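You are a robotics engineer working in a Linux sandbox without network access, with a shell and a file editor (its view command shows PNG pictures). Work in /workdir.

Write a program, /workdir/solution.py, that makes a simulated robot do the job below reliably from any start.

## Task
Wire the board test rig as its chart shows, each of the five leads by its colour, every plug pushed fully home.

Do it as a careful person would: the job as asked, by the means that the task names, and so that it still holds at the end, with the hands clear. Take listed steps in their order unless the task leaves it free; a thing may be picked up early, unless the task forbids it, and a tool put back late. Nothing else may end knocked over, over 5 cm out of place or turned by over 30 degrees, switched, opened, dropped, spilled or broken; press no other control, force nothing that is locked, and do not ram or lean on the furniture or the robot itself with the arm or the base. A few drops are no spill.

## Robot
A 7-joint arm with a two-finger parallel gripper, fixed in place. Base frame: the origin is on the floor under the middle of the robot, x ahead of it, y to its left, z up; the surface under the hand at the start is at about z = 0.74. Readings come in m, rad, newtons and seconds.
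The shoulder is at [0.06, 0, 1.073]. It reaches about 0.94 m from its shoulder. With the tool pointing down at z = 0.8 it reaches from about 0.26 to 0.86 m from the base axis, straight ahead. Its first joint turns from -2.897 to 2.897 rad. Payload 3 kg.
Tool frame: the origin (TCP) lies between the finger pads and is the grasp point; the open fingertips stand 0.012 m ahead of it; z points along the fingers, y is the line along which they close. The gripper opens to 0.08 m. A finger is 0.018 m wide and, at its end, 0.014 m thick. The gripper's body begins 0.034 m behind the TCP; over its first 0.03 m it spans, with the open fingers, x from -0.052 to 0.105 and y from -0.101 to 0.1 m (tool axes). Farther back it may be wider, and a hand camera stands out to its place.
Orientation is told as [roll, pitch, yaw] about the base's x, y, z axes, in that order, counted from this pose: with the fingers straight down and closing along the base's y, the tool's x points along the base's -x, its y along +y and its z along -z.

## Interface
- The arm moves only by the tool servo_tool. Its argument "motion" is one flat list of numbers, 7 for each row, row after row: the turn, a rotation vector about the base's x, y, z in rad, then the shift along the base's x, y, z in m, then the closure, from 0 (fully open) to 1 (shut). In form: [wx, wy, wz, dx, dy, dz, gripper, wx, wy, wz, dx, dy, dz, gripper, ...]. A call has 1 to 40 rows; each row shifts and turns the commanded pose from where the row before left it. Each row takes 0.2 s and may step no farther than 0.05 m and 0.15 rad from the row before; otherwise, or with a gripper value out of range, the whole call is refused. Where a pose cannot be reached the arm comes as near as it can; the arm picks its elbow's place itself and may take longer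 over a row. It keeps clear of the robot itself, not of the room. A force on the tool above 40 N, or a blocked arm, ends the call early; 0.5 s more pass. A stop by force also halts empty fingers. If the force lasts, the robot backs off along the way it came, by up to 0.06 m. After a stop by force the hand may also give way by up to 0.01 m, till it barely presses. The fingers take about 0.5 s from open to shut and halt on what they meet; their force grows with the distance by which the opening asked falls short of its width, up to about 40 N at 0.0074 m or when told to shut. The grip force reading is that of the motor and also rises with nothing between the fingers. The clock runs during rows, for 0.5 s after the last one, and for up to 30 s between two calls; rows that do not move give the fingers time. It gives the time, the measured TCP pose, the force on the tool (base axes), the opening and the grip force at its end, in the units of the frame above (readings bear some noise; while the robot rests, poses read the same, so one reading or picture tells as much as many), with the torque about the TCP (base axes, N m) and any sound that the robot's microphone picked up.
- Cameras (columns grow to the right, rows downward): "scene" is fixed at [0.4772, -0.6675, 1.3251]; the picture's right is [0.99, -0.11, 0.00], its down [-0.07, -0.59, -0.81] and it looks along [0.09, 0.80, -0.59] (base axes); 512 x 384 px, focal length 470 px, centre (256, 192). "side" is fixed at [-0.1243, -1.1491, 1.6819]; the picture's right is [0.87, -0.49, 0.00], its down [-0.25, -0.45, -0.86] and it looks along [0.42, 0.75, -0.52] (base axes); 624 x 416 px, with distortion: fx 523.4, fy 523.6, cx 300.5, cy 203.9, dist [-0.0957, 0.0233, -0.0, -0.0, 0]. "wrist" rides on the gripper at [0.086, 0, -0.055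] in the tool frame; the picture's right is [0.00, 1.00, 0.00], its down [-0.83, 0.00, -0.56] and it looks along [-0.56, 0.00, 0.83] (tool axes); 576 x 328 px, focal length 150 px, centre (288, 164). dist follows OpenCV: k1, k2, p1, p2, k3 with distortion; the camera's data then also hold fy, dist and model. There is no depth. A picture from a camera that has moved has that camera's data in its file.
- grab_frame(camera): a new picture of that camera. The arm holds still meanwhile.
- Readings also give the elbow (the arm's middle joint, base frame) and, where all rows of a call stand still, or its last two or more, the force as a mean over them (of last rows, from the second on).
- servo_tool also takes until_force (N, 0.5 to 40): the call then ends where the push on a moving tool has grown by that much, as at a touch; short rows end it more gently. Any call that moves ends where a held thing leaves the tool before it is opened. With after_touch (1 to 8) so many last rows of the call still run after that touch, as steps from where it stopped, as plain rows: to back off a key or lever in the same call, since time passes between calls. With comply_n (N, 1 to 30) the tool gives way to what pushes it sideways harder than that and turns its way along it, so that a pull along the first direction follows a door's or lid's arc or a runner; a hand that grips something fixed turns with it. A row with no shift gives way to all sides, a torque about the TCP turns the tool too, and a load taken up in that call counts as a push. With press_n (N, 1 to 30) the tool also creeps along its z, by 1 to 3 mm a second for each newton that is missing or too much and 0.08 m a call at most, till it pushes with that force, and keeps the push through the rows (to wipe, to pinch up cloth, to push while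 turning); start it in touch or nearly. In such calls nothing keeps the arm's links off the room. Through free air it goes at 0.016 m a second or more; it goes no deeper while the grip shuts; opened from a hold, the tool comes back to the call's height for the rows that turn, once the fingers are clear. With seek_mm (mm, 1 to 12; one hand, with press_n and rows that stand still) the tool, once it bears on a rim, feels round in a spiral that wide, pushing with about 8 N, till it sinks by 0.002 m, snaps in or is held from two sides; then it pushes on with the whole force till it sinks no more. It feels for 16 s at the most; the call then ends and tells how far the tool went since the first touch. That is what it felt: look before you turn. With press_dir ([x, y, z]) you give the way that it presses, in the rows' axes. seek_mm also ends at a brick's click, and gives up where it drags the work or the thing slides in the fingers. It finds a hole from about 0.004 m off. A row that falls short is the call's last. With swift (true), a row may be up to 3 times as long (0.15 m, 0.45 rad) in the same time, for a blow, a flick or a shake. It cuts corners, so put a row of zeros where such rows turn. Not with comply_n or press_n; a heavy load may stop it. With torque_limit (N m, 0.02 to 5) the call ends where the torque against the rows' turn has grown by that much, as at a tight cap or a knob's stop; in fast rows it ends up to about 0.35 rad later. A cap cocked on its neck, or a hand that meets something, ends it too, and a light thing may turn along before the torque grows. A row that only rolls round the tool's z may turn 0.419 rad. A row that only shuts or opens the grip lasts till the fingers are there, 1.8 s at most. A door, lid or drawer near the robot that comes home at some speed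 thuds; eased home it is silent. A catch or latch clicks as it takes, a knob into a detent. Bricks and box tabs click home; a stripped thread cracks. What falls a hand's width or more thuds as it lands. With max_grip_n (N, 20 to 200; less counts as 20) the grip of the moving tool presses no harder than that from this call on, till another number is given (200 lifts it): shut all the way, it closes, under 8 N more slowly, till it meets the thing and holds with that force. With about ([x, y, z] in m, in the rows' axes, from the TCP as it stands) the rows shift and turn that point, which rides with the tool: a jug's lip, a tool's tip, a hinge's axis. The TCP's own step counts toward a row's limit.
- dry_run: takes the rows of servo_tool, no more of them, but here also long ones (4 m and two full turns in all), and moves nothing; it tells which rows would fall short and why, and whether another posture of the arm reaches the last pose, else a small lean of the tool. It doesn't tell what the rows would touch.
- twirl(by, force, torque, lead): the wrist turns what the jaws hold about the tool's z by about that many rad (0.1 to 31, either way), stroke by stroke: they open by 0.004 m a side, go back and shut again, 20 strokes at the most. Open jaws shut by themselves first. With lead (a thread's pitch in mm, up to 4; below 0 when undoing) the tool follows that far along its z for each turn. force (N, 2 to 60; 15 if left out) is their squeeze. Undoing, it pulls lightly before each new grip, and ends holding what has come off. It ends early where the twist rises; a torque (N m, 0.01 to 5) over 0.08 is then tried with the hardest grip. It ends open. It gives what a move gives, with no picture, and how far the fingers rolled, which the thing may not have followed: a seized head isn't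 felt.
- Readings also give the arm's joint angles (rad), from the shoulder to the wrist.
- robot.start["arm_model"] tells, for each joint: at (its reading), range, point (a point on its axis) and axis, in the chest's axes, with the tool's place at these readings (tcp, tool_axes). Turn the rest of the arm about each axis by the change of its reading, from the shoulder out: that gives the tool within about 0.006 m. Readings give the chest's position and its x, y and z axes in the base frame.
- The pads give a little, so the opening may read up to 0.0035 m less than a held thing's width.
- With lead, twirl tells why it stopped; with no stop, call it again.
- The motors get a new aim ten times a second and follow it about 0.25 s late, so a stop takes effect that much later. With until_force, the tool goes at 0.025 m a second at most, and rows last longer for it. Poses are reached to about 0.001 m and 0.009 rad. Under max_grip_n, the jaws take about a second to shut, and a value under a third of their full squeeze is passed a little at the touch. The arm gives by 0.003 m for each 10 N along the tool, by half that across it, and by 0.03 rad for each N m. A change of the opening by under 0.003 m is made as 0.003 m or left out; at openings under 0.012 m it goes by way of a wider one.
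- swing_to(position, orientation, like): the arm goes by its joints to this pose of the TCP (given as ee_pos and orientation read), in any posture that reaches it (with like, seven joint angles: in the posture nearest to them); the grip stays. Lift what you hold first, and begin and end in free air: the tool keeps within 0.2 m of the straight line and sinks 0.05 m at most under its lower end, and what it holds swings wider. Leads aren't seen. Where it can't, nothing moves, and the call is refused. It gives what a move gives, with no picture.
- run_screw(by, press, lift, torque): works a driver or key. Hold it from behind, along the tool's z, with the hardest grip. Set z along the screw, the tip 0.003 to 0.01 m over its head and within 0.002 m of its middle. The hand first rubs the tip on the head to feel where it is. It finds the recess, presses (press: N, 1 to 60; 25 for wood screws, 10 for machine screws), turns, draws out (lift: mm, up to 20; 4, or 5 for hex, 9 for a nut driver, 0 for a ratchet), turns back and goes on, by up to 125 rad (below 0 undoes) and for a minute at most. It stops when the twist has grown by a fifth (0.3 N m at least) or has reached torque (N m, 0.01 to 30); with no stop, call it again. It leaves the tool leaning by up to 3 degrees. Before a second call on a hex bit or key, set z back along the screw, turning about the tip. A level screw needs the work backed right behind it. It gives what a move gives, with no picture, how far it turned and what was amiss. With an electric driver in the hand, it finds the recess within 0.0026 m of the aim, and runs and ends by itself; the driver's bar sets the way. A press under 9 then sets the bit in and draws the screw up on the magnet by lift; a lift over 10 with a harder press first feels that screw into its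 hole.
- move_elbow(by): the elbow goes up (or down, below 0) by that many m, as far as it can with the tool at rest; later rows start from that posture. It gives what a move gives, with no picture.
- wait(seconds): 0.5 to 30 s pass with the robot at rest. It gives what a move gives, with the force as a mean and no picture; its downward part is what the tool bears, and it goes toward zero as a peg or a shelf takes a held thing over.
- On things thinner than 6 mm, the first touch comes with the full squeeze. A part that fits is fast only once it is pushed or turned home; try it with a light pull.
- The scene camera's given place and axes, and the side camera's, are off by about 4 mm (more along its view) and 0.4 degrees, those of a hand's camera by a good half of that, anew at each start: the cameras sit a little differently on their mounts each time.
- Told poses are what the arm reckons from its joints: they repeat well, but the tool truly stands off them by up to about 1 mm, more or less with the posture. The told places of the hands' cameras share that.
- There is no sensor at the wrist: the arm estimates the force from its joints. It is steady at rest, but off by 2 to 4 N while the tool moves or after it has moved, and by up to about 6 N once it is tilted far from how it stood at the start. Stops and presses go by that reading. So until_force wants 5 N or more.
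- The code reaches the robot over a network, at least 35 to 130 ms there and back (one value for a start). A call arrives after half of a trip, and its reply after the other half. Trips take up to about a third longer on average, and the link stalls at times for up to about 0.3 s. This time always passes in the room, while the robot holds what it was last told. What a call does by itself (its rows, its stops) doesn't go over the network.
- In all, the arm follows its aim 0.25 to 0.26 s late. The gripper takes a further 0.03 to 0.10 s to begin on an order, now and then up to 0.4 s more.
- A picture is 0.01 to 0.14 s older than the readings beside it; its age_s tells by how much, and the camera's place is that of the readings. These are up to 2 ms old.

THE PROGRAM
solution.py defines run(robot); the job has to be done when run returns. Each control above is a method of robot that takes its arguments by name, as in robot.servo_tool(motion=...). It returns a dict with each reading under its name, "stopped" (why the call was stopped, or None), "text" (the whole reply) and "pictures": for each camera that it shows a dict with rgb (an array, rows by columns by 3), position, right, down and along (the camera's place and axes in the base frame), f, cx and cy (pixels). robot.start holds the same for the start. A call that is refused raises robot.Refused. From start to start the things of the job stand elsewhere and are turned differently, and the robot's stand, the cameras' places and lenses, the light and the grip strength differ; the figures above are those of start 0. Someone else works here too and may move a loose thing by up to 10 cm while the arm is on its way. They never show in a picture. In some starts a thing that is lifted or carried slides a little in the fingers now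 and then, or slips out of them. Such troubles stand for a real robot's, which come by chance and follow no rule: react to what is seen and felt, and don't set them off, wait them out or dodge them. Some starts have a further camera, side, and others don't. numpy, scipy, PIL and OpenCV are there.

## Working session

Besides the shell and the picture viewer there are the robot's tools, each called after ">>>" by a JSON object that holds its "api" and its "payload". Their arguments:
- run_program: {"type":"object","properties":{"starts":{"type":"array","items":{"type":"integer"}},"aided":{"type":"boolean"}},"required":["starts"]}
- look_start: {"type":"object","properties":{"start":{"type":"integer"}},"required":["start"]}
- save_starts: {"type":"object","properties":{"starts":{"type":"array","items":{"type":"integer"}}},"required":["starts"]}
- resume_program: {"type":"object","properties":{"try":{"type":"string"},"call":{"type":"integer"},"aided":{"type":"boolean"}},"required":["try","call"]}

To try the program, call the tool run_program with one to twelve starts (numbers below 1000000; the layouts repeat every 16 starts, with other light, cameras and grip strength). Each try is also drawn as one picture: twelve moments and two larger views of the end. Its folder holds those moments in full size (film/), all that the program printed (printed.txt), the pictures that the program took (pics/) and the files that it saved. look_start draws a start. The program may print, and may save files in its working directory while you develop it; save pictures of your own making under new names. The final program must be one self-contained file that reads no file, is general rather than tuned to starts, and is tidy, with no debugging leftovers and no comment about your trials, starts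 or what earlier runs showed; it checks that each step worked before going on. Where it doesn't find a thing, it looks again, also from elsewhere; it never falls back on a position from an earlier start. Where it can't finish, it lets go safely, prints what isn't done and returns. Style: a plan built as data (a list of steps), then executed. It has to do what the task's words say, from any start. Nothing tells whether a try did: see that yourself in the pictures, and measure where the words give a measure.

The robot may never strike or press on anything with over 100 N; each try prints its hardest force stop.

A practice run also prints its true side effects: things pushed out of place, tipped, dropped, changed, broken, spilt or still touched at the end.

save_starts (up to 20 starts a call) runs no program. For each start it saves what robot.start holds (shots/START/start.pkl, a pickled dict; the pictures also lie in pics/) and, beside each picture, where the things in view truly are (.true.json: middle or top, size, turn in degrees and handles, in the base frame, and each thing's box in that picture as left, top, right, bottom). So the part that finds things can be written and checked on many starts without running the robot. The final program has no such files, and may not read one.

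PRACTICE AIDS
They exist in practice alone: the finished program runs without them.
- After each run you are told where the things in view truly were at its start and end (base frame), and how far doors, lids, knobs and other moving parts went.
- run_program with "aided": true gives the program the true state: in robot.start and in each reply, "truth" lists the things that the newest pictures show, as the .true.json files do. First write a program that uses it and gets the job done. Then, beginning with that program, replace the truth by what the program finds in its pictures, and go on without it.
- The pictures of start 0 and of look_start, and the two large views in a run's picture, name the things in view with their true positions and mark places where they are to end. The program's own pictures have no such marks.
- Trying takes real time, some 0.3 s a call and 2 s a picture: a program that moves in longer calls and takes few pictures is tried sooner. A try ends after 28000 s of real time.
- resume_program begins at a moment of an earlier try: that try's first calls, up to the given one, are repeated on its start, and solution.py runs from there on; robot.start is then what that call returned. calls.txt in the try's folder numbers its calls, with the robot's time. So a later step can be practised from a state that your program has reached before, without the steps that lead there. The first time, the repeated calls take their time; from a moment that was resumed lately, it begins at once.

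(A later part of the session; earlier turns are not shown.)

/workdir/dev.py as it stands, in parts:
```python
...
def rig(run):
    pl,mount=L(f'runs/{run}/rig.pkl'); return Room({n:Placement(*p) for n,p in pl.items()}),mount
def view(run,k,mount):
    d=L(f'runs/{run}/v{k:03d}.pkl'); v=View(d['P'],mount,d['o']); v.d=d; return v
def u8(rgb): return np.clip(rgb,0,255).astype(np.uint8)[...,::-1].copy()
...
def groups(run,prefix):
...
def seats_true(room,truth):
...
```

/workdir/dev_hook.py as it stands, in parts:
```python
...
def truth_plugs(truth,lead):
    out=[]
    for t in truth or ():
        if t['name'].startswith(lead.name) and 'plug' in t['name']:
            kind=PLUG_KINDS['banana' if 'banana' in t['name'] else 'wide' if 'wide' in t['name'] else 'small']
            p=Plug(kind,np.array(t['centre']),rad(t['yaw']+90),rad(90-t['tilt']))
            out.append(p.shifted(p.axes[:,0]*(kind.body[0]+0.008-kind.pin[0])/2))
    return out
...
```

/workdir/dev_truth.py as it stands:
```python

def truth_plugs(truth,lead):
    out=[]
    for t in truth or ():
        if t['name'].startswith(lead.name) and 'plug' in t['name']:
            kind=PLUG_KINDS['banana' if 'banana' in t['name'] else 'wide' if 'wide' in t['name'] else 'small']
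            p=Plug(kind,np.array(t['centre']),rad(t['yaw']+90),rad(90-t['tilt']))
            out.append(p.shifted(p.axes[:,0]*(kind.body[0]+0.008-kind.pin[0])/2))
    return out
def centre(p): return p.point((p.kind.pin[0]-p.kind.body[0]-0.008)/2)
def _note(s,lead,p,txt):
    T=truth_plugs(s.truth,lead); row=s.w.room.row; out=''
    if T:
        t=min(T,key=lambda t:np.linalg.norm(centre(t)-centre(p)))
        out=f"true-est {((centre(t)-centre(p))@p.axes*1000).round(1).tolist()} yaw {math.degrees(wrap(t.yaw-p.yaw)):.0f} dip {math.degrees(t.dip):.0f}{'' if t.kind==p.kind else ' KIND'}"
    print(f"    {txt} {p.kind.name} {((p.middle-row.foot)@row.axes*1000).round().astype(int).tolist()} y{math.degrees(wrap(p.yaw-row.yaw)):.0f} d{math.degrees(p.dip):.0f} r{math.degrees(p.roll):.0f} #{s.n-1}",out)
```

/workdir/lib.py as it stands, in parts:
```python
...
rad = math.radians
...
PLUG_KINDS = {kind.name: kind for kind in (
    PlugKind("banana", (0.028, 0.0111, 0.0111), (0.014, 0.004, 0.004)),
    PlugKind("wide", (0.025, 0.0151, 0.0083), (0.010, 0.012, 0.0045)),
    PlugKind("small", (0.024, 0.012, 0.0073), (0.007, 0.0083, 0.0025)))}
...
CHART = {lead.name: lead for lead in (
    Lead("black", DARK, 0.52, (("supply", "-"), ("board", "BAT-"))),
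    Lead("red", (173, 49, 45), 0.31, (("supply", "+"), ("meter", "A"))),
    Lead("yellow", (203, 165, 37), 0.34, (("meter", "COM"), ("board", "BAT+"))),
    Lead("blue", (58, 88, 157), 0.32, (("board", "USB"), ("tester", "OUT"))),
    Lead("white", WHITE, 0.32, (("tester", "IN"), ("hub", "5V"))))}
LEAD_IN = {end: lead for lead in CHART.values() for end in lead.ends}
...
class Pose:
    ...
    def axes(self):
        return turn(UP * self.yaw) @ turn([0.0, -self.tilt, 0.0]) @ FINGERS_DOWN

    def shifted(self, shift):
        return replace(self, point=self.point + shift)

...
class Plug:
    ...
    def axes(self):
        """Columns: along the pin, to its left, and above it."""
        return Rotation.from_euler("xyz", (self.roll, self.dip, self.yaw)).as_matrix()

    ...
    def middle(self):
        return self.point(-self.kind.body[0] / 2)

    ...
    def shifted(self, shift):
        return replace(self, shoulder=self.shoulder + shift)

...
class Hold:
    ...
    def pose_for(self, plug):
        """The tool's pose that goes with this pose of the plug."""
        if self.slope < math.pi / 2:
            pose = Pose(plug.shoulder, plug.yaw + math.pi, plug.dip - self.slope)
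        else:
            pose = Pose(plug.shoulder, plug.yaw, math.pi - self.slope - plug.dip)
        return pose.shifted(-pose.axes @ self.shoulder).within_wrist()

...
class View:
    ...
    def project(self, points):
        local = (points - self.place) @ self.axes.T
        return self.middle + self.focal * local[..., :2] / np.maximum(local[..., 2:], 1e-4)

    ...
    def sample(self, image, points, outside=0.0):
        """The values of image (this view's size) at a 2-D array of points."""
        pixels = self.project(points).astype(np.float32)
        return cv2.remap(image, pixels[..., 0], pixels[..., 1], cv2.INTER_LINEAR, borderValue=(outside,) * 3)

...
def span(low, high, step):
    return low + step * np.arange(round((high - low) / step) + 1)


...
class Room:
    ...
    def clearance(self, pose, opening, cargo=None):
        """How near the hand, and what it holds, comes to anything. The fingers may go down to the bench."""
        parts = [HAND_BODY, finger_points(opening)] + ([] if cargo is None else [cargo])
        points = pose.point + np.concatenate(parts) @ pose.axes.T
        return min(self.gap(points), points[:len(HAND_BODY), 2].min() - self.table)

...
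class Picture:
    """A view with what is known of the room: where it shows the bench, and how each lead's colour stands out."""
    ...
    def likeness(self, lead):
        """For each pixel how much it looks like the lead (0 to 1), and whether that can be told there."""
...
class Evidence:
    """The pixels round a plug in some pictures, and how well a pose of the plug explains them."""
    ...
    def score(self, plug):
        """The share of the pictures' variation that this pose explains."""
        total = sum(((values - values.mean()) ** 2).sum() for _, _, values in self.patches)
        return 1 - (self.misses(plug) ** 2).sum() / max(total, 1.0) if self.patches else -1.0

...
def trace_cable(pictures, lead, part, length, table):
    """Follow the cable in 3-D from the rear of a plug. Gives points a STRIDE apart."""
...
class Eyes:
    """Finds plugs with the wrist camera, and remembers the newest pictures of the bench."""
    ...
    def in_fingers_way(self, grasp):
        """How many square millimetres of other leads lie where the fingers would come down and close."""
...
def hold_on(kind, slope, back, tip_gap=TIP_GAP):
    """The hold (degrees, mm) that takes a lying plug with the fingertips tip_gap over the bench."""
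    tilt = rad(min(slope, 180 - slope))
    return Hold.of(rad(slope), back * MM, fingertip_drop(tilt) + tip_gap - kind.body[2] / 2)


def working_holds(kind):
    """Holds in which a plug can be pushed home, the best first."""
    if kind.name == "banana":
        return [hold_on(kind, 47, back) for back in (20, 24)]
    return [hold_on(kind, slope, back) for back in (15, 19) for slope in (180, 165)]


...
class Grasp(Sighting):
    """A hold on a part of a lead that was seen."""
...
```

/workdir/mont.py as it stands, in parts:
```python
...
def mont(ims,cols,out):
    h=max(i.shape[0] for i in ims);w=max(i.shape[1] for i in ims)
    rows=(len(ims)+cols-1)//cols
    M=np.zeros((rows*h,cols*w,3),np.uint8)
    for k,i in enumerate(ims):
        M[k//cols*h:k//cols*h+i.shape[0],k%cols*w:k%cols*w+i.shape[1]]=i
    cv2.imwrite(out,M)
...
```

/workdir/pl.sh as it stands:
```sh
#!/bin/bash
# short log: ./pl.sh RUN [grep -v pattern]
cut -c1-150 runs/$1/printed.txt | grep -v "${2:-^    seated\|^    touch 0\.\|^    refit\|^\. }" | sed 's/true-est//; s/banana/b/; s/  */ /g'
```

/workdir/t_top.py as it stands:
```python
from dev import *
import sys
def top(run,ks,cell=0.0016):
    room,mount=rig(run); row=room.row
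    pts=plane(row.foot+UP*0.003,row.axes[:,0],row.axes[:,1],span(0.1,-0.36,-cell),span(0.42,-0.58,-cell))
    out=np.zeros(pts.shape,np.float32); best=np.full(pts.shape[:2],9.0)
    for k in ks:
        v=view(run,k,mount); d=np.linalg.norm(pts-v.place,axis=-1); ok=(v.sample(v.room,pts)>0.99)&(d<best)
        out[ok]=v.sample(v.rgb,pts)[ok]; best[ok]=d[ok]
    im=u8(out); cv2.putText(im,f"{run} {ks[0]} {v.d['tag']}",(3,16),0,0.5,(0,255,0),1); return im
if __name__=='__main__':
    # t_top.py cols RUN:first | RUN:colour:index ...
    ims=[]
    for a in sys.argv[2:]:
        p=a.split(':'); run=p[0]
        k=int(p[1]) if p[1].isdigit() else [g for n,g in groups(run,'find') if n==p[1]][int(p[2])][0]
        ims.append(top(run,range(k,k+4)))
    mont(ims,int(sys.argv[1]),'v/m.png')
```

View /workdir/v/m.png

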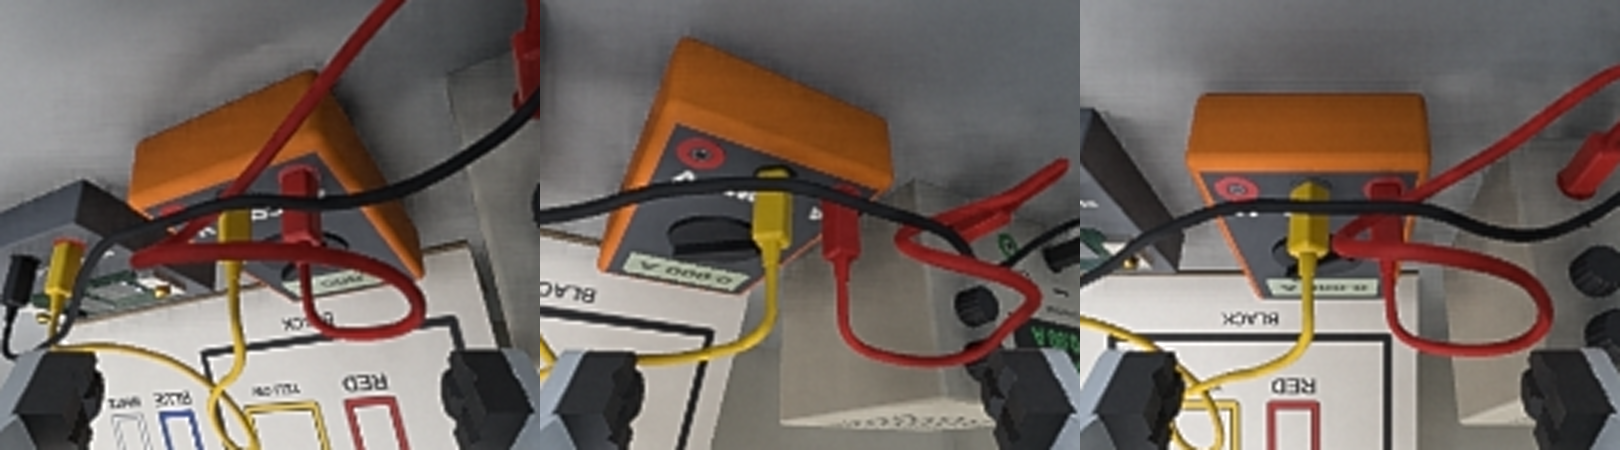

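```bash
cd /workdir && cat > t_ck4.py <<'E'
from dev import *
import sys,io,contextlib
def reading(pics,lead,seat):
    out=-seat.axes[:,0]
    ev=Evidence(pics,lead,seat.shifted(out*0.011),0.01,0.012,anywhere=True)
    if not ev.patches: return (-1,0)
    return max((ev.score(seat.shifted(out*by)),by*1000) for by in span(-0.003,0.012,0.0005))
for run in sys.argv[1:]:
    room,mount=rig(run); seen=set()
    for name,ks in groups(run,'check'):
        if name in seen: break
        seen.add(name)
        vs=[view(run,k,mount) for k in ks]
        pics=[Picture(v,room) for v in vs]
        st={}
        for v in vs: st.update(seats_true(room,v.d['truth']))
        for end,lead in LEAD_IN.items():
            if end[0]!=name: continue
            seat=st[end][1] if end in st else room.seat(end)
            print(run,end[1],'true %.1f'%(st[end][2]*1000) if end in st else 'OUT!',' '.join('%.2f/%.1f'%reading([p],lead,seat) for p in pics))
E
python3 t_ck4.py 024_start48 024_start49 024_start51 024_start56 024_start63
python3 - <<'E'
from dev import *
room,mount=rig('024_start56')
for e in LEAD_IN: room.seated[e]=room.seat(e)
for comsw in (0,45,-45):
  room.seated[('meter','COM')]=room.seat(('meter','COM'),rad(comsw))
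  s0=room.seated.pop(('meter','A'),None)
  for hold in working_holds(PLUG_KINDS['banana'])+[hold_on(PLUG_KINDS['banana'],30,20)]:
    print(comsw,[ (sw,round(1000*room.clearance(hold.pose_for(room.seat(('meter','A'),rad(sw))),0.016),1)) for sw in range(-90,91,15)])
E
```

```text
024_start48 5V true 0.3 0.89/2.0 0.87/0.5
024_start48 OUT true 0.2 0.89/0.5 0.94/1.0
024_start48 IN true 0.2 0.85/1.5 0.88/0.5
024_start48 BAT- true -0.2 0.88/-2.0 0.72/-1.0 0.61/-0.5 0.66/-0.5
024_start48 BAT+ true -0.2 0.94/-0.5 -1.00/0.0 0.90/0.0 0.87/1.0
024_start48 USB true 0.2 0.93/1.0 0.88/0.5 0.92/-0.5 0.78/0.5
024_start48 A true -0.6 0.77/-1.0 0.94/-0.5
024_start48 COM true -0.6 0.91/-2.0 0.92/1.0
024_start48 - true -0.3 0.86/-0.5 0.86/-1.0
024_start48 + true -0.3 0.96/-0.5 0.94/0.5
024_start49 5V true 0.8 0.84/1.0 0.87/1.0
024_start49 OUT true 1.1 0.91/1.0 0.93/0.5
024_start49 IN true 0.1 0.77/0.5 0.76/0.0
024_start49 BAT- true -0.4 0.81/-1.0 0.65/-0.5 0.53/-0.5 0.69/0.0
024_start49 BAT+ true -0.4 0.90/-0.5 -1.00/0.0 0.86/0.0 0.89/-0.5
024_start49 USB true -0.7 0.89/1.0 0.89/0.5 0.91/0.5 0.75/0.0
024_start49 A true -0.7 0.71/-0.5 0.91/-0.5
024_start49 COM true -0.7 0.92/-1.5 0.92/0.0
024_start49 - true -0.7 0.80/0.5 0.82/-0.5
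024_start49 + true -0.7 0.95/-0.5 0.95/1.0
024_start51 5V true -0.4 0.89/0.5 0.87/0.5
024_start51 OUT true -0.4 0.91/1.0 0.94/1.0
024_start51 IN true -0.5 0.86/0.5 0.82/0.0
024_start51 BAT- true -0.1 0.79/-1.5 0.63/-1.0 0.53/-2.5 0.61/-1.0
024_start51 BAT+ true -0.1 0.95/-0.5 -1.00/0.0 0.92/-0.5 0.90/0.0
024_start51 USB true -0.2 0.93/0.5 0.91/0.5 0.94/0.0 0.82/0.5
024_start51 A true -0.2 0.76/-0.5 0.94/-0.5
024_start51 COM true -0.2 0.93/-1.5 0.80/0.0
024_start51 - true -0.2 0.79/0.0 0.85/-0.5
024_start51 + true -0.4 0.85/-0.5 0.88/0.5
024_start56 5V true -0.3 0.86/1.0
024_start56 OUT true -0.3 0.90/0.5 0.93/1.0
024_start56 IN true -0.3 0.76/1.0 0.81/0.5
024_start56 BAT- true -0.5 0.60/-1.5 -0.05/-0.5 0.53/-1.0 0.76/-1.0
024_start56 BAT+ true -0.5 0.88/0.0 -1.00/0.0 0.93/-1.0 0.90/-0.5
024_start56 USB true -0.0 0.91/0.5 0.92/1.0 0.92/0.0 0.81/1.0
024_start56 A true -0.7 0.52/4.5 0.89/-0.5 0.38/0.5
024_start56 COM true -0.7 0.55/-1.5 0.78/1.0 0.69/1.0
024_start63 5V true 0.4 0.87/2.0 0.86/1.5 0.88/2.0
024_start63 OUT OUT! -48.76/12.0 -56.26/12.0 -51.10/12.0
024_start63 IN true -0.2 0.85/0.5 0.88/0.5 0.84/1.0
0 [(-90, np.float64(-21.8)), (-75, np.float64(-32.1)), (-60, np.float64(-36.6)), (-45, np.float64(-31.4)), (-30, np.float64(-16.4)), (-15, np.float64(-5.7)), (0, np.float64(1.4)), (15, np.float64(-0.1)), (30, np.float64(-2.1)), (45, np.float64(-4.1)), (60, np.float64(-3.6)), (75, np.float64(1.0)), (90, np.float64(-1.7))]
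0 [(-90, np.float64(-17.8)), (-75, np.float64(-28.1)), (-60, np.float64(-36.6)), (-45, np.float64(-31.3)), (-30, np.float64(-16.4)), (-15, np.float64(-2.8)), (0, np.float64(1.4)), (15, np.float64(-0.1)), (30, np.float64(-2.1)), (45, np.float64(-4.1)), (60, np.float64(-3.6)), (75, np.float64(1.0)), (90, np.float64(-2.9))]
0 [(-90, np.float64(-37.2)), (-75, np.float64(-44.2)), (-60, np.float64(-46.0)), (-45, np.float64(-32.1)), (-30, np.float64(-13.2)), (-15, np.float64(-6.2)), (0, np.float64(-6.2)), (15, np.float64(-6.2)), (30, np.float64(-6.2)), (45, np.float64(-6.2)), (60, np.float64(-6.2)), (75, np.float64(-6.2)), (90, np.float64(-7.5))]
45 [(-90, np.float64(-21.8)), (-75, np.float64(-32.1)), (-60, np.float64(-36.6)), (-45, np.float64(-31.4)), (-30, np.float64(-16.4)), (-15, np.float64(-5.7)), (0, np.float64(-0.6)), (15, np.float64(-0.1)), (30, np.float64(-3.0)), (45, np.float64(-4.1)), (60, np.float64(-3.7)), (75, np.float64(0.7)), (90, np.float64(-1.7))]
45 [(-90, np.float64(-17.8)), (-75, np.float64(-28.1)), (-60, np.float64(-36.6)), (-45, np.float64(-31.3)), (-30, np.float64(-16.4)), (-15, np.float64(-2.8)), (0, np.float64(-0.6)), (15, np.float64(-0.1)), (30, np.float64(-3.0)), (45, np.float64(-4.1)), (60, np.float64(-3.6)), (75, np.float64(0.7)), (90, np.float64(-2.9))]
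45 [(-90, np.float64(-37.2)), (-75, np.float64(-44.2)), (-60, np.float64(-46.0)), (-45, np.float64(-32.1)), (-30, np.float64(-13.2)), (-15, np.float64(-6.2)), (0, np.float64(-6.2)), (15, np.float64(-6.2)), (30, np.float64(-6.2)), (45, np.float64(-6.2)), (60, np.float64(-6.2)), (75, np.float64(-6.2)), (90, np.float64(-7.5))]
-45 [(-90, np.float64(-21.8)), (-75, np.float64(-32.1)), (-60, np.float64(-36.6)), (-45, np.float64(-31.4)), (-30, np.float64(-16.4)), (-15, np.float64(-5.7)), (0, np.float64(-0.6)), (15, np.float64(-0.1)), (30, np.float64(-3.0)), (45, np.float64(-4.1)), (60, np.float64(-3.7)), (75, np.float64(0.7)), (90, np.float64(-1.7))]
-45 [(-90, np.float64(-17.8)), (-75, np.float64(-28.1)), (-60, np.float64(-36.6)), (-45, np.float64(-31.3)), (-30, np.float64(-16.4)), (-15, np.float64(-2.8)), (0, np.float64(-0.6)), (15, np.float64(-0.1)), (30, np.float64(-3.0)), (45, np.float64(-4.1)), (60, np.float64(-3.6)), (75, np.float64(0.7)), (90, np.float64(-2.9))]
-45 [(-90, np.float64(-37.2)), (-75, np.float64(-44.2)), (-60, np.float64(-46.0)), (-45, np.float64(-32.1)), (-30, np.float64(-13.2)), (-15, np.float64(-6.2)), (0, np.float64(-6.2)), (15, np.float64(-6.2)), (30, np.float64(-6.2)), (45, np.float64(-6.2)), (60, np.float64(-6.2)), (75, np.float64(-6.2)), (90, np.float64(-7.5))]
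```

```bash
cd /workdir && ./pl.sh 024_start57 '^    seated\|^    touch 0\.\|^\. \|push\|hover\|try \|in hand' | cut -c1-130; python3 t_top.py 2 024_start57:black:0 024_start57:red:0 024_start57:red:1 024_start57:black:1
```

```text
survey 0.0
RIG [0.6662 0.1401 0.7399] -0.1
connect black 0 87.2
 find 0.87 b [-85, -41, 6] y-96 d0 r0 #25 [0.4, 0.4, 0.6] yaw -0 dip 0
 find 0.85 b [-43, -44, 6] y-91 d0 r0 #25 [-0.1, -0.2, 0.6] yaw 0 dip 0
 shift grasp b 0.0 cov 0.0 1 0 [14. 0. 7.65]
 grip 0.0112 25.3
 aside [-150. 0. 6.] 30
 find 0.88 b [-149, -6, 6] y-80 d0 r0 #33 [0.4, 0.5, 0.6] yaw -0 dip 0
 find 0.87 b [-43, -44, 6] y-92 d0 r0 #36 [0.0, 0.1, 0.6] yaw 1 dip 0
 grip 0.0116 25.2
connect red 0 1 246.7
 find 0.97 b [-174, 148, 8] y-159 d7 r3 #45 [0.5, -0.2, 0.0] yaw -1 dip 5
 find 0.95 b [-142, 108, 6] y-106 d0 r0 #45 [0.4, -0.7, 0.6] yaw -0 dip 0
 grip 0.0114 24.9
 find 0.96 b [-143, 89, 8] y-144 d8 r0 #54 [0.5, -0.4, -0.5] yaw -1 dip 7
 shift grasp b 0.0 cov 0.0 1 0 [14. 0. 7.65]
 grip 0.0112 24.8
 aside [-240. 30. 6.] 0
 find 0.93 b [-206, 41, 6] y-151 d0 r0 #62 [0.6, 0.0, 1.6] yaw -0 dip 0
 shift grasp b 0.0 cov 0.0 1 0 [14. 0. 7.65]
 grip 0.0112 24.5
 aside [-240. -30. 6.] 0
 find 0.96 b [-215, -15, 8] y-138 d2 r38 #70 [0.2, -0.3, 0.8] yaw -0 dip 0
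 grip 0.0151 25.4
set_aside black (-220, 90, 0) 541.5
 find 0.81 b [-32, -28, 6] y-67 d0 r0 #79 [0.2, 0.1, 0.6] yaw -24 dip 0
 shift grasp cable 0.143 cov 0.0 108 0 [8. 0. 7.1]
 grip 0.0027 24.6
 aside [-210. 90. 2.] 0
 [stop] 591.4 stopped in row 7: the force on the tool changed by as much a [7.1, 0.3, -0.8] [0.5544, 0.2268, 0.7908]
Trouble in step ('set_aside', 'black', (-220, 90, 0)): stopped in row 7: the force on the tool changed by as much as was asked; th
 aside [-210. 150. 2.] 30
 [stop] 594.4 stopped in row 5: the force on the tool changed by as much a [9.4, -3.4, 2.2] [0.5322, 0.2392, 0.7915]
 [stop] 596.6 stopped in row 2: the force on the tool changed by as much a [5.5, -4.0, 4.4] [0.5375, 0.2358, 0.7622]
set_aside black (-220, 90, 0) 614.1
 find 0.84 b [-42, -30, 6] y-56 d0 r0 #86 [0.6, 0.1, 0.6] yaw 0 dip 0
 shift grasp cable 0.073 cov 0.0 70 0 [8. 0. 7.1]
 grip 0.0029 24.8
 aside [-210. 30. 2.] 30
 find 0.87 b [-158, -35, 6] y-66 d0 r0 #93 [0.1, 0.6, 0.6] yaw 0 dip 0
 shift grasp b 0.0 cov 0.0 1 0 [14. 0. 7.65]
 grip 0.0112 25.3
 aside [-270. 60. 6.] -30
connect yellow 1 0 757.2
 find 0.95 b [-144, -141, 6] y79 d0 r0 #101 [1.9, 0.1, 0.6] yaw 0 dip 0
 find 0.94 b [-185, -133, 6] y79 d0 r0 #101 [1.7, -0.3, 0.6] yaw 0 dip 0
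 grip 0.0114 24.6
 find 0.95 b [-84, -157, 10] y162 d14 r7 #110 [0.2, -0.9, 0.7] yaw 26 dip 12
 grip 0.0112 24.8
connect blue 0 1 1020.5
```

View /workdir/v/m.png

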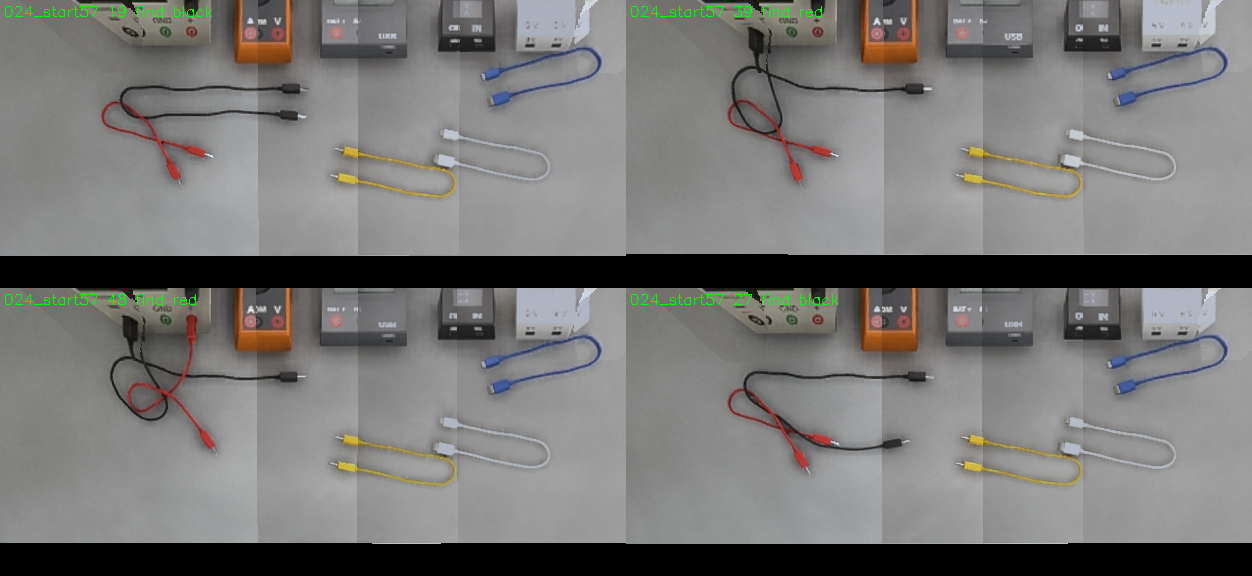

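```bash
cd /workdir && cat > t_cnt.py <<'E'
import sys,glob,re
for n in sys.argv[1:]:
  for d in sorted(glob.glob(f'runs/{n}_start*')):
    out=[];cur=None
    for l in open(d+'/printed.txt'):
        if re.match(r'(connect|set_aside)',l): p=l.split(); cur=[p[0][0]+':'+p[1][:3],'']; out.append(cur)
        elif l.startswith('inspect'): cur=['insp','']; out.append(cur)
        elif 'shift grasp cable' in l: cur[1]+='c'
        elif l.startswith('    aside'): cur[1]+='a'
        elif 'spread' in l: cur[1]+='S'
        elif l.startswith('Trouble'): cur[1]+='T'
    s=int(d.split('start')[1])
    print(d[5:],'L%d'%(s%16),' '.join(f'{a}={b}' for a,b in out if b)[:150])
E
python3 t_cnt.py 022 023 024; grep -n "PLAN = " -A 14 src_023/h_job.py; ./pl.sh 024_start58 '^    seated\|^    touch 0\.\|^\. \|push\|hover\|try \|in hand' | cut -c1-110 | sed -n 12,60p
```

```text
022_start10 L10 c:bla=a s:bla=T s:bla=ca c:blu=caca c:whi=acacacacaT c:whi=a
022_start11 L11 c:bla=ca s:bla=a c:blu=ca c:whi=a
022_start12 L12 c:bla=a s:bla=a c:blu=aa c:whi=ca c:yel=a
022_start13 L13 c:bla=a s:bla=a c:whi=caa c:yel=aaaaaT c:yel=aaaaaT c:yel=aaaaaT c:yel=aa c:bla=a
022_start14 L14 c:bla=a s:bla=a c:blu=ca c:whi=ca c:yel=a
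022_start9 L9 c:bla=a s:bla=a c:whi=caca c:red=cT c:red=a
023_start15 L15 c:bla=aa c:blu=ca c:whi=caa c:yel=caca c:yel=T c:yel=T c:yel=T c:yel=T insp=T insp=T c:blu=T c:yel=T c:yel=T c:yel=T c:yel=T c:yel=T c:yel=T c:yel=T c
023_start23 L7 c:bla=aaa s:bla=T s:bla=ca c:yel=a c:bla=Ta insp=T insp=T
023_start24 L8 s:bla=a c:blu=T c:blu=T c:whi=a c:red=caT c:red=T c:red=caa
023_start29 L13 c:bla=a s:bla=a c:whi=caa c:yel=T c:yel=T c:yel=cT c:yel=T c:bla=a c:yel=T c:yel=T c:yel=T c:yel=T c:yel=T c:yel=T c:yel=T c:yel=T
023_start35 L3 c:bla=a s:bla=a c:whi=aT c:whi=a
023_start42 L10 c:bla=a s:bla=T s:bla=T s:bla=ca c:blu=ca c:whi=cacaca
024_start48 L0 c:bla=aa c:bla=Sacaca
024_start49 L1 c:bla=a s:bla=ca c:whi=a
024_start51 L3 c:bla=aa c:yel=Ta c:whi=a
024_start55 L7 c:bla=a s:bla=ca
024_start56 L8 c:red=caaa s:bla=a c:blu=a c:whi=a insp=T insp=T insp=T insp=T insp=T insp=T insp=T insp=T insp=T insp=T insp=T insp=T
024_start57 L9 c:bla=a c:red=aa s:bla=caTa s:bla=caa
024_start58 L10 c:bla=a c:red=aaaaT c:red=cacaaa
024_start60 L12 c:bla=aa
024_start61 L13 c:bla=a s:bla=a
024_start63 L15 c:bla=aa c:yel=aaa c:blu=cacaca c:whi=caca insp=T
465:PLAN = [
466-    ("survey",),
467-    ("connect", "black", 0),
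468-    ("set_aside", "black", (-150, 290, 0)),
469-    ("connect", "blue", 0, 1),
470-    ("connect", "white", 0, 1),
471-    ("connect", "red", 0),
472-    ("connect", "red", 1),
473-    ("connect", "yellow", 1),
474-    ("connect", "yellow", 0),
475-    ("connect", "black", 0, 1),
476-    ("inspect",),
477-    ("stand_clear",),
478-]
479-
connect red 0 1 265.0
 find 0.96 b [-224, -92, 5] y-79 d0 r0 #45 [1.1, -0.1, 0.2] yaw -1 dip 0
 find 0.97 b [-183, -84, 5] y-80 d0 r0 #45 [1.1, 0.4, 0.2] yaw -0 dip 0
 shift grasp b 0.0 cov 0.0 26 20 [ 2.2164 0. 11.4533]
 grip 0.0112 31.5
 aside [-240. -90. 6.] -30
 find 0.97 b [-182, -84, 5] y-82 d0 r0 #53 [1.3, -0.0, 0.2] yaw -0 dip 0
 find 0.96 b [-242, -90, 5] y-97 d0 r0 #53 [1.1, 0.3, 0.2] yaw -1 dip 0
 shift grasp b 0.0 cov 0.0 31 20 [ 2.2164 0. 11.4533]
 grip 0.0112 31.9
 aside [-180. -90. 6.] 0
 find 0.97 b [-180, -90, 5] y-82 d0 r0 #61 [1.6, 0.0, 0.2] yaw 0 dip 0
 find 0.96 b [-243, -90, 5] y-92 d0 r0 #61 [1.2, 0.7, 0.2] yaw -0 dip 0
 shift grasp b 0.0 cov 0.0 31 20 [ 2.2164 0. 11.4533]
 grip 0.0112 32.4
 aside [-210. -150. 6.] 0
 find 0.96 b [-161, -132, 5] y-78 d0 r0 #69 [0.6, -0.3, 0.2] yaw -1 dip 0
 find 0.96 b [-209, -149, 5] y-84 d0 r0 #69 [1.1, 0.0, 0.2] yaw -1 dip 0
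 shift grasp b 0.0 cov 0.0 23 160 [-2.2164 0. 11.4533]
 touch -0.0
 grip 0.011 32.4
 aside [-180. 60. 6.] 0
 find 0.90 b [-163, 35, 5] y-108 d0 r0 #77 [1.8, 1.1, 0.2] yaw 0 dip 0
 find 0.89 b [-179, 53, 5] y-93 d0 r0 #77 [1.2, -0.4, 0.2] yaw -2 dip 0
Trouble in step ('connect', 'red', 0, 1): neither plug of the lead was found where the fingers can take it
connect red 0 1 573.4
 find 0.88 b [-163, 35, 5] y-108 d0 r0 #84 [1.7, 1.2, 0.2] yaw 0 dip 0
 find 0.86 b [-179, 53, 5] y-93 d0 r0 #84 [1.1, -0.3, 0.2] yaw -2 dip 0
 shift grasp cable 0.043 cov 0.0 62 0 [8. 0. 7.1]
 grip 0.004 31.9
 aside [-240. 120. 2.] 60
 find 0.92 b [-190, 91, 5] y-63 d0 r0 #91 [1.0, 0.4, 0.2] yaw 0 dip 0
 find 0.91 b [-215, 92, 5] y-49 d0 r0 #91 [1.4, -1.1, 0.2] yaw -1 dip 0
 shift grasp cable 0.043 cov 0.0 59 0 [8. 0. 7.1]
 grip 0.004 31.8
 aside [-300. 120. 2.] 30
 find 0.96 b [-271, 67, 5] y-50 d0 r0 #98 [1.1, 0.0, 0.2] yaw -0 dip 0
 find 0.96 b [-226, 114, 5] y-37 d0 r0 #98 [1.7, -0.5, 0.2] yaw 0 dip 0
 grip 0.0112 31.5
 find 0.95 b [-248, 33, 5] y-134 d0 r0 #107 [1.3, 0.6, 0.2] yaw 0 dip 0
 shift grasp b 0.0 cov 0.0 30 0 [21. 0. 7.65]
 grip 0.011 32.2
 aside [-240. -0. 6.] 0
 find 0.96 b [-238, -2, 5] y-132 d0 r0 #115 [1.0, 0.2, 0.2] yaw -0 dip 0
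 shift grasp b 0.0 cov 0.0 34 0 [21. 0. 7.65]
 grip 0.011 32.2
 aside [-270. 60. 6.] 0
 find 0.96 b [-269, 60, 5] y-146 d0 r0 #123 [0.4, 0.2, 0.2] yaw -0 dip 0
 grip 0.011 32.2
```

```bash
cd /workdir && grep -n "RIG\|try \|aside" runs/024_start58/printed.txt | sed -n 1,60p | cut -c1-60 | tr '\n' ';' | sed 's/  */ /g'; echo; ls -d runs/*_start* | awk -F'start' '{print $2%16, $0}' | sort -n | awk '{a[$1]=a[$1]" "$2} END{for(k=0;k<16;k++) print k, a[k]}' | sed 's/runs\///g; s/_start/:/g'
```

```text
2:RIG [0.4067 0.6059 0.7404] 45.0;6: try False 13 0;7: try False 6 0;12: aside [-150. 120. 6.] 0;15: try True 0 0;25: try True 37 0;26: try True 33 0;27: try True 29 0;28: try True 22 0;33: aside [-240. -90. 6.] -30;36: try True 28 0;37: try True 26 0;38: try True 33 0;39: try True 21 0;44: aside [-180. -90. 6.] 0;47: try True 31 0;48: try True 27 0;49: try True 29 0;50: try True 19 0;55: aside [-210. -150. 6.] 0;58: try True 120 0;59: try True 64 0;60: try True 22 0;61: try True 18 0;66: aside [-180. 60. 6.] 0;69: try True 179 0;70: try True 216 0;71: try True 218 0;72: try True 165 0;77: try True 179 0;78: try True 227 0;79: try True 236 0;80: try True 184 0;84: aside [-240. 120. 2.] 60;87: try True 182 0;88: try True 194 0;89: try True 293 0;90: try True 237 0;94: aside [-300. 120. 2.] 30;97: try True 0 0;105: try True 15 0;106: try True 14 0;111: aside [-240. -0. 6.] 0;113: try True 25 0;114: try True 22 0;119: aside [-270. 60. 6.] 0;121: try True 10 0;122: try True 2 0;129:set_aside black (-220, 90, 0) 1159.5;
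0  002:0 003:0 004:0 005:0 007:0 008:0 009:0 010:0 013:0 014:0 015:0 016:0 024:48
1  006:1 007:1 019:1 024:49
2  007:2 011:18 017:2 018:2
3  007:3 019:3 020:3 021:3 023:35 024:51
4  007:4 011:4 012:4 017:4
5  007:5 011:21 017:5
6  007:6 019:6
7  007:7 019:7 023:23 024:55
8  019:8 023:24 024:56
9  011:25 012:25 015:9 017:9 019:9 022:9 024:57
10  011:26 012:26 022:10 023:42 024:58
11  022:11
12  022:12 024:60
13  022:13 023:29 024:61
14  011:30 012:30 022:14
15  023:15 024:63
```

```bash
cd /workdir && cat > t_clu.py <<'E'
from dev import *
import sys
run=sys.argv[1]; room,mount=rig(run); ims=[]
for k in sys.argv[2:]:
    v=view(run,int(k),mount); p=Picture(v,room)
    a=u8(v.rgb)[:260,100:476]
    m=np.dstack([np.multiply(*p.likeness(CHART[c])) for c in ('black','white','red')])
    ims+= [a,(np.clip(m,0,1)*255).astype(np.uint8)[:260,100:476]]
mont(ims,4,'v/m.png')
E
python3 t_clu.py 024_start58 43 44 45 121 122 123
```

```text
(no output)
```

View /workdir/v/m.png

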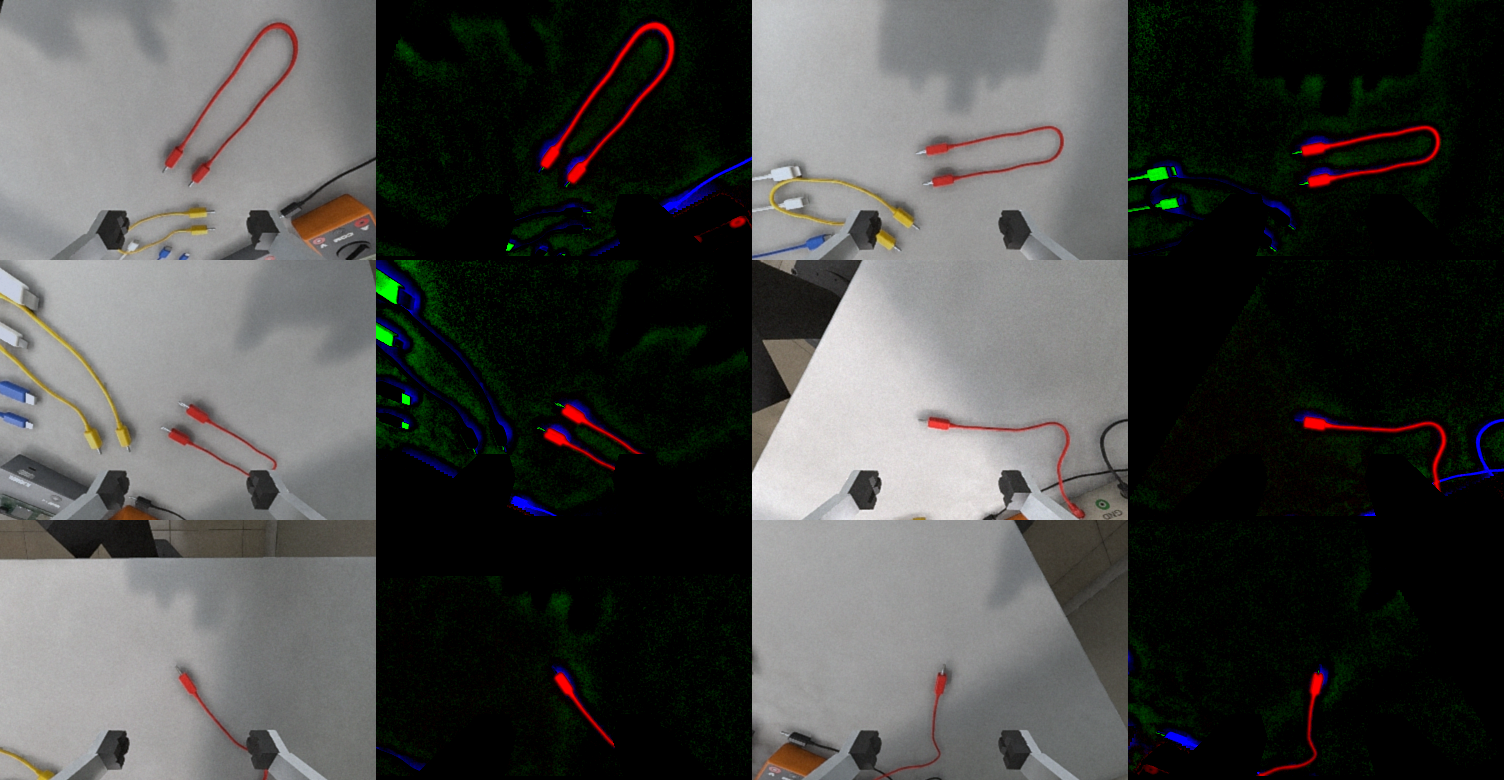

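```bash
cd /workdir && cat > t_clu2.py <<'E'
from dev import *
import sys
class A: pass
rows=[];ims=[]
for d in sorted(sum((glob.glob(f'runs/{n}_start*') for n in sys.argv[1:]),[])):
    run=d[5:]; room,mount=rig(run); eyes=Eyes(None,room)
    for name,ks in groups(run,'find'):
        if len(ks)<7 or name=='black': continue
        lead=CHART[name]; vs=[view(run,k,mount) for k in ks[-3:]]
        T=truth_plugs(vs[1].d['truth'],lead)
        T=[t for t in T if np.linalg.norm(vs[1].project(t.middle)-vs[1].middle)<45 and t.middle[2]<room.table+0.009]
        if not T: continue
        pics=[Picture(v,room) for v in vs]
        for t in T:
            g=Grasp(lead,t,pics,hold=working_holds(t.kind)[0]); out=[]
            for mode in (0,1,2):
                for p in pics:
                    k=np.multiply(*p.likeness(CHART['black']))
                    p.likenesses[tuple(CHART)]=k if mode==0 else k-0.2 if mode==1 else k-0.3
                out.append(eyes.in_fingers_way(g))
            if out[0]>=6:
                u,w=vs[1].project(t.middle).astype(int); im=up(u8(vs[1].rgb)[w-25:w+25,u-25:u+25],3)
                cv2.putText(im,' '.join(map(str,out)),(2,14),0,0.5,(0,255,0),1); ims.append(im)
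print(len(ims)); mont(ims[:40],10,'v/m.png')
E
time python3 t_clu2.py 022 023 024
```

```text
15
real	0m42.336s
user	0m39.087s
sys	0m1.441s
```

View /workdir/v/m.png

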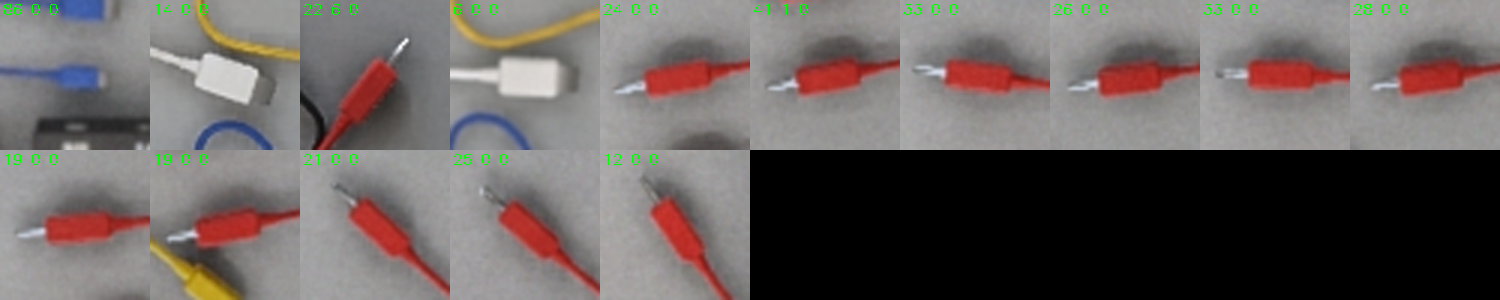

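```bash
cd /workdir && cat > t_clu3.py <<'E'
from dev import *
import sys
for d in sorted(sum((glob.glob(f'runs/{n}_start*') for n in sys.argv[1:]),[])):
    run=d[5:]; room,mount=rig(run)
    ks=[g for n,g in groups(run,'find') if n=='black'][0]; lead=CHART['black']
    vs=[view(run,k,mount) for k in ks[:7]]; pics=[Picture(v,room) for v in vs]
    t=min(truth_plugs(vs[5].d['truth'],lead),key=lambda t:np.linalg.norm(vs[5].project(t.middle)-vs[5].middle))
    path=trace_cable(pics[4:],lead,t,0.12,room.table)[None]
    o=[]
    for ps in (pics[4:],pics[:4]):
        least=np.min([np.where(p.view.sample(p.bench.astype(np.float32),path)>0.7,p.view.sample(p.likeness(lead)[0],path),1.1) for p in ps],axis=0)
        o.append(np.percentile(least,[20,50]).round(2).tolist())
    print(run,o,end='; ')
E
python3 t_clu3.py 023 024
```

```text
023_start15 [[1.04, 1.06], [0.9, 1.01]]; 023_start23 [[0.97, 1.01], [0.64, 0.71]]; 023_start24 [[1.05, 1.07], [0.97, 1.0]]; 023_start29 [[0.83, 0.87], [0.21, 0.56]]; 023_start35 [[1.06, 1.09], [0.95, 1.02]]; 023_start42 [[1.01, 1.05], [0.92, 0.95]]; 024_start48 [[0.99, 1.01], [0.82, 0.85]]; 024_start49 [[1.04, 1.08], [0.76, 0.9]]; 024_start51 [[1.05, 1.08], [0.94, 0.98]]; 024_start55 [[1.05, 1.08], [0.94, 0.98]]; 024_start56 [[1.02, 1.06], [0.99, 1.01]]; 024_start57 [[1.05, 1.08], [0.66, 0.92]]; 024_start58 [[1.01, 1.04], [0.86, 0.89]]; 024_start60 [[0.97, 1.0], [0.75, 0.8]]; 024_start61 [[1.03, 1.06], [0.83, 0.92]]; 024_start63 [[1.02, 1.04], [0.86, 0.92]]; 
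```

```bash
cd /workdir && python3 - <<'E'
from t_top import *
runs='024_start48 024_start49 018_start2 024_start51 017_start4 017_start5 019_start6 024_start55 024_start56 024_start57 024_start58 022_start11 024_start60 024_start61 022_start14 024_start63'.split()
ims=[]
for r in runs:
    k=[g for n,g in groups(r,'find') if n=='black'][0][0]
    ims.append(top(r,range(k,k+4),0.002)[25:215])
    room,_=rig(r); cv2.putText(ims[-1],f"L{int(r.split('start')[1])%16} {math.degrees(room.row.yaw):.0f}",(3,180),0,0.5,(0,100,0),1)
mont(ims,3,'v/m.png')
E
```

```text
Traceback (most recent call last):
  File "<stdin>", line 5, in <module>
IndexError: list index out of range
```

View /workdir/v/m.png

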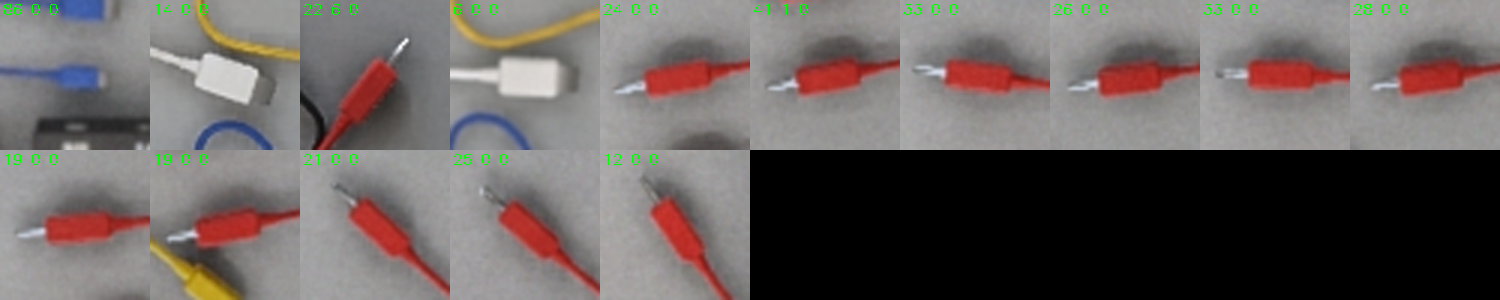

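```bash
cd /workdir && python3 - <<'E'
from t_top import *
runs='024_start48 024_start49 017_start2 024_start51 017_start4 017_start5 019_start6 024_start55 024_start56 024_start57 024_start58 022_start11 024_start60 024_start61 022_start14 024_start63'.split()
ims=[]
for r in runs:
    k=[g for n,g in groups(r,'find') if n=='black'][0][0]
    ims.append(top(r,range(k,k+4),0.002)[25:215].copy())
    room,_=rig(r); cv2.putText(ims[-1],f"L{int(r.split('start')[1])%16} {math.degrees(room.row.yaw):.0f}",(3,180),0,0.5,(0,100,0),1)
mont(ims,3,'v/m.png')
E
```

```text
(no output)
```

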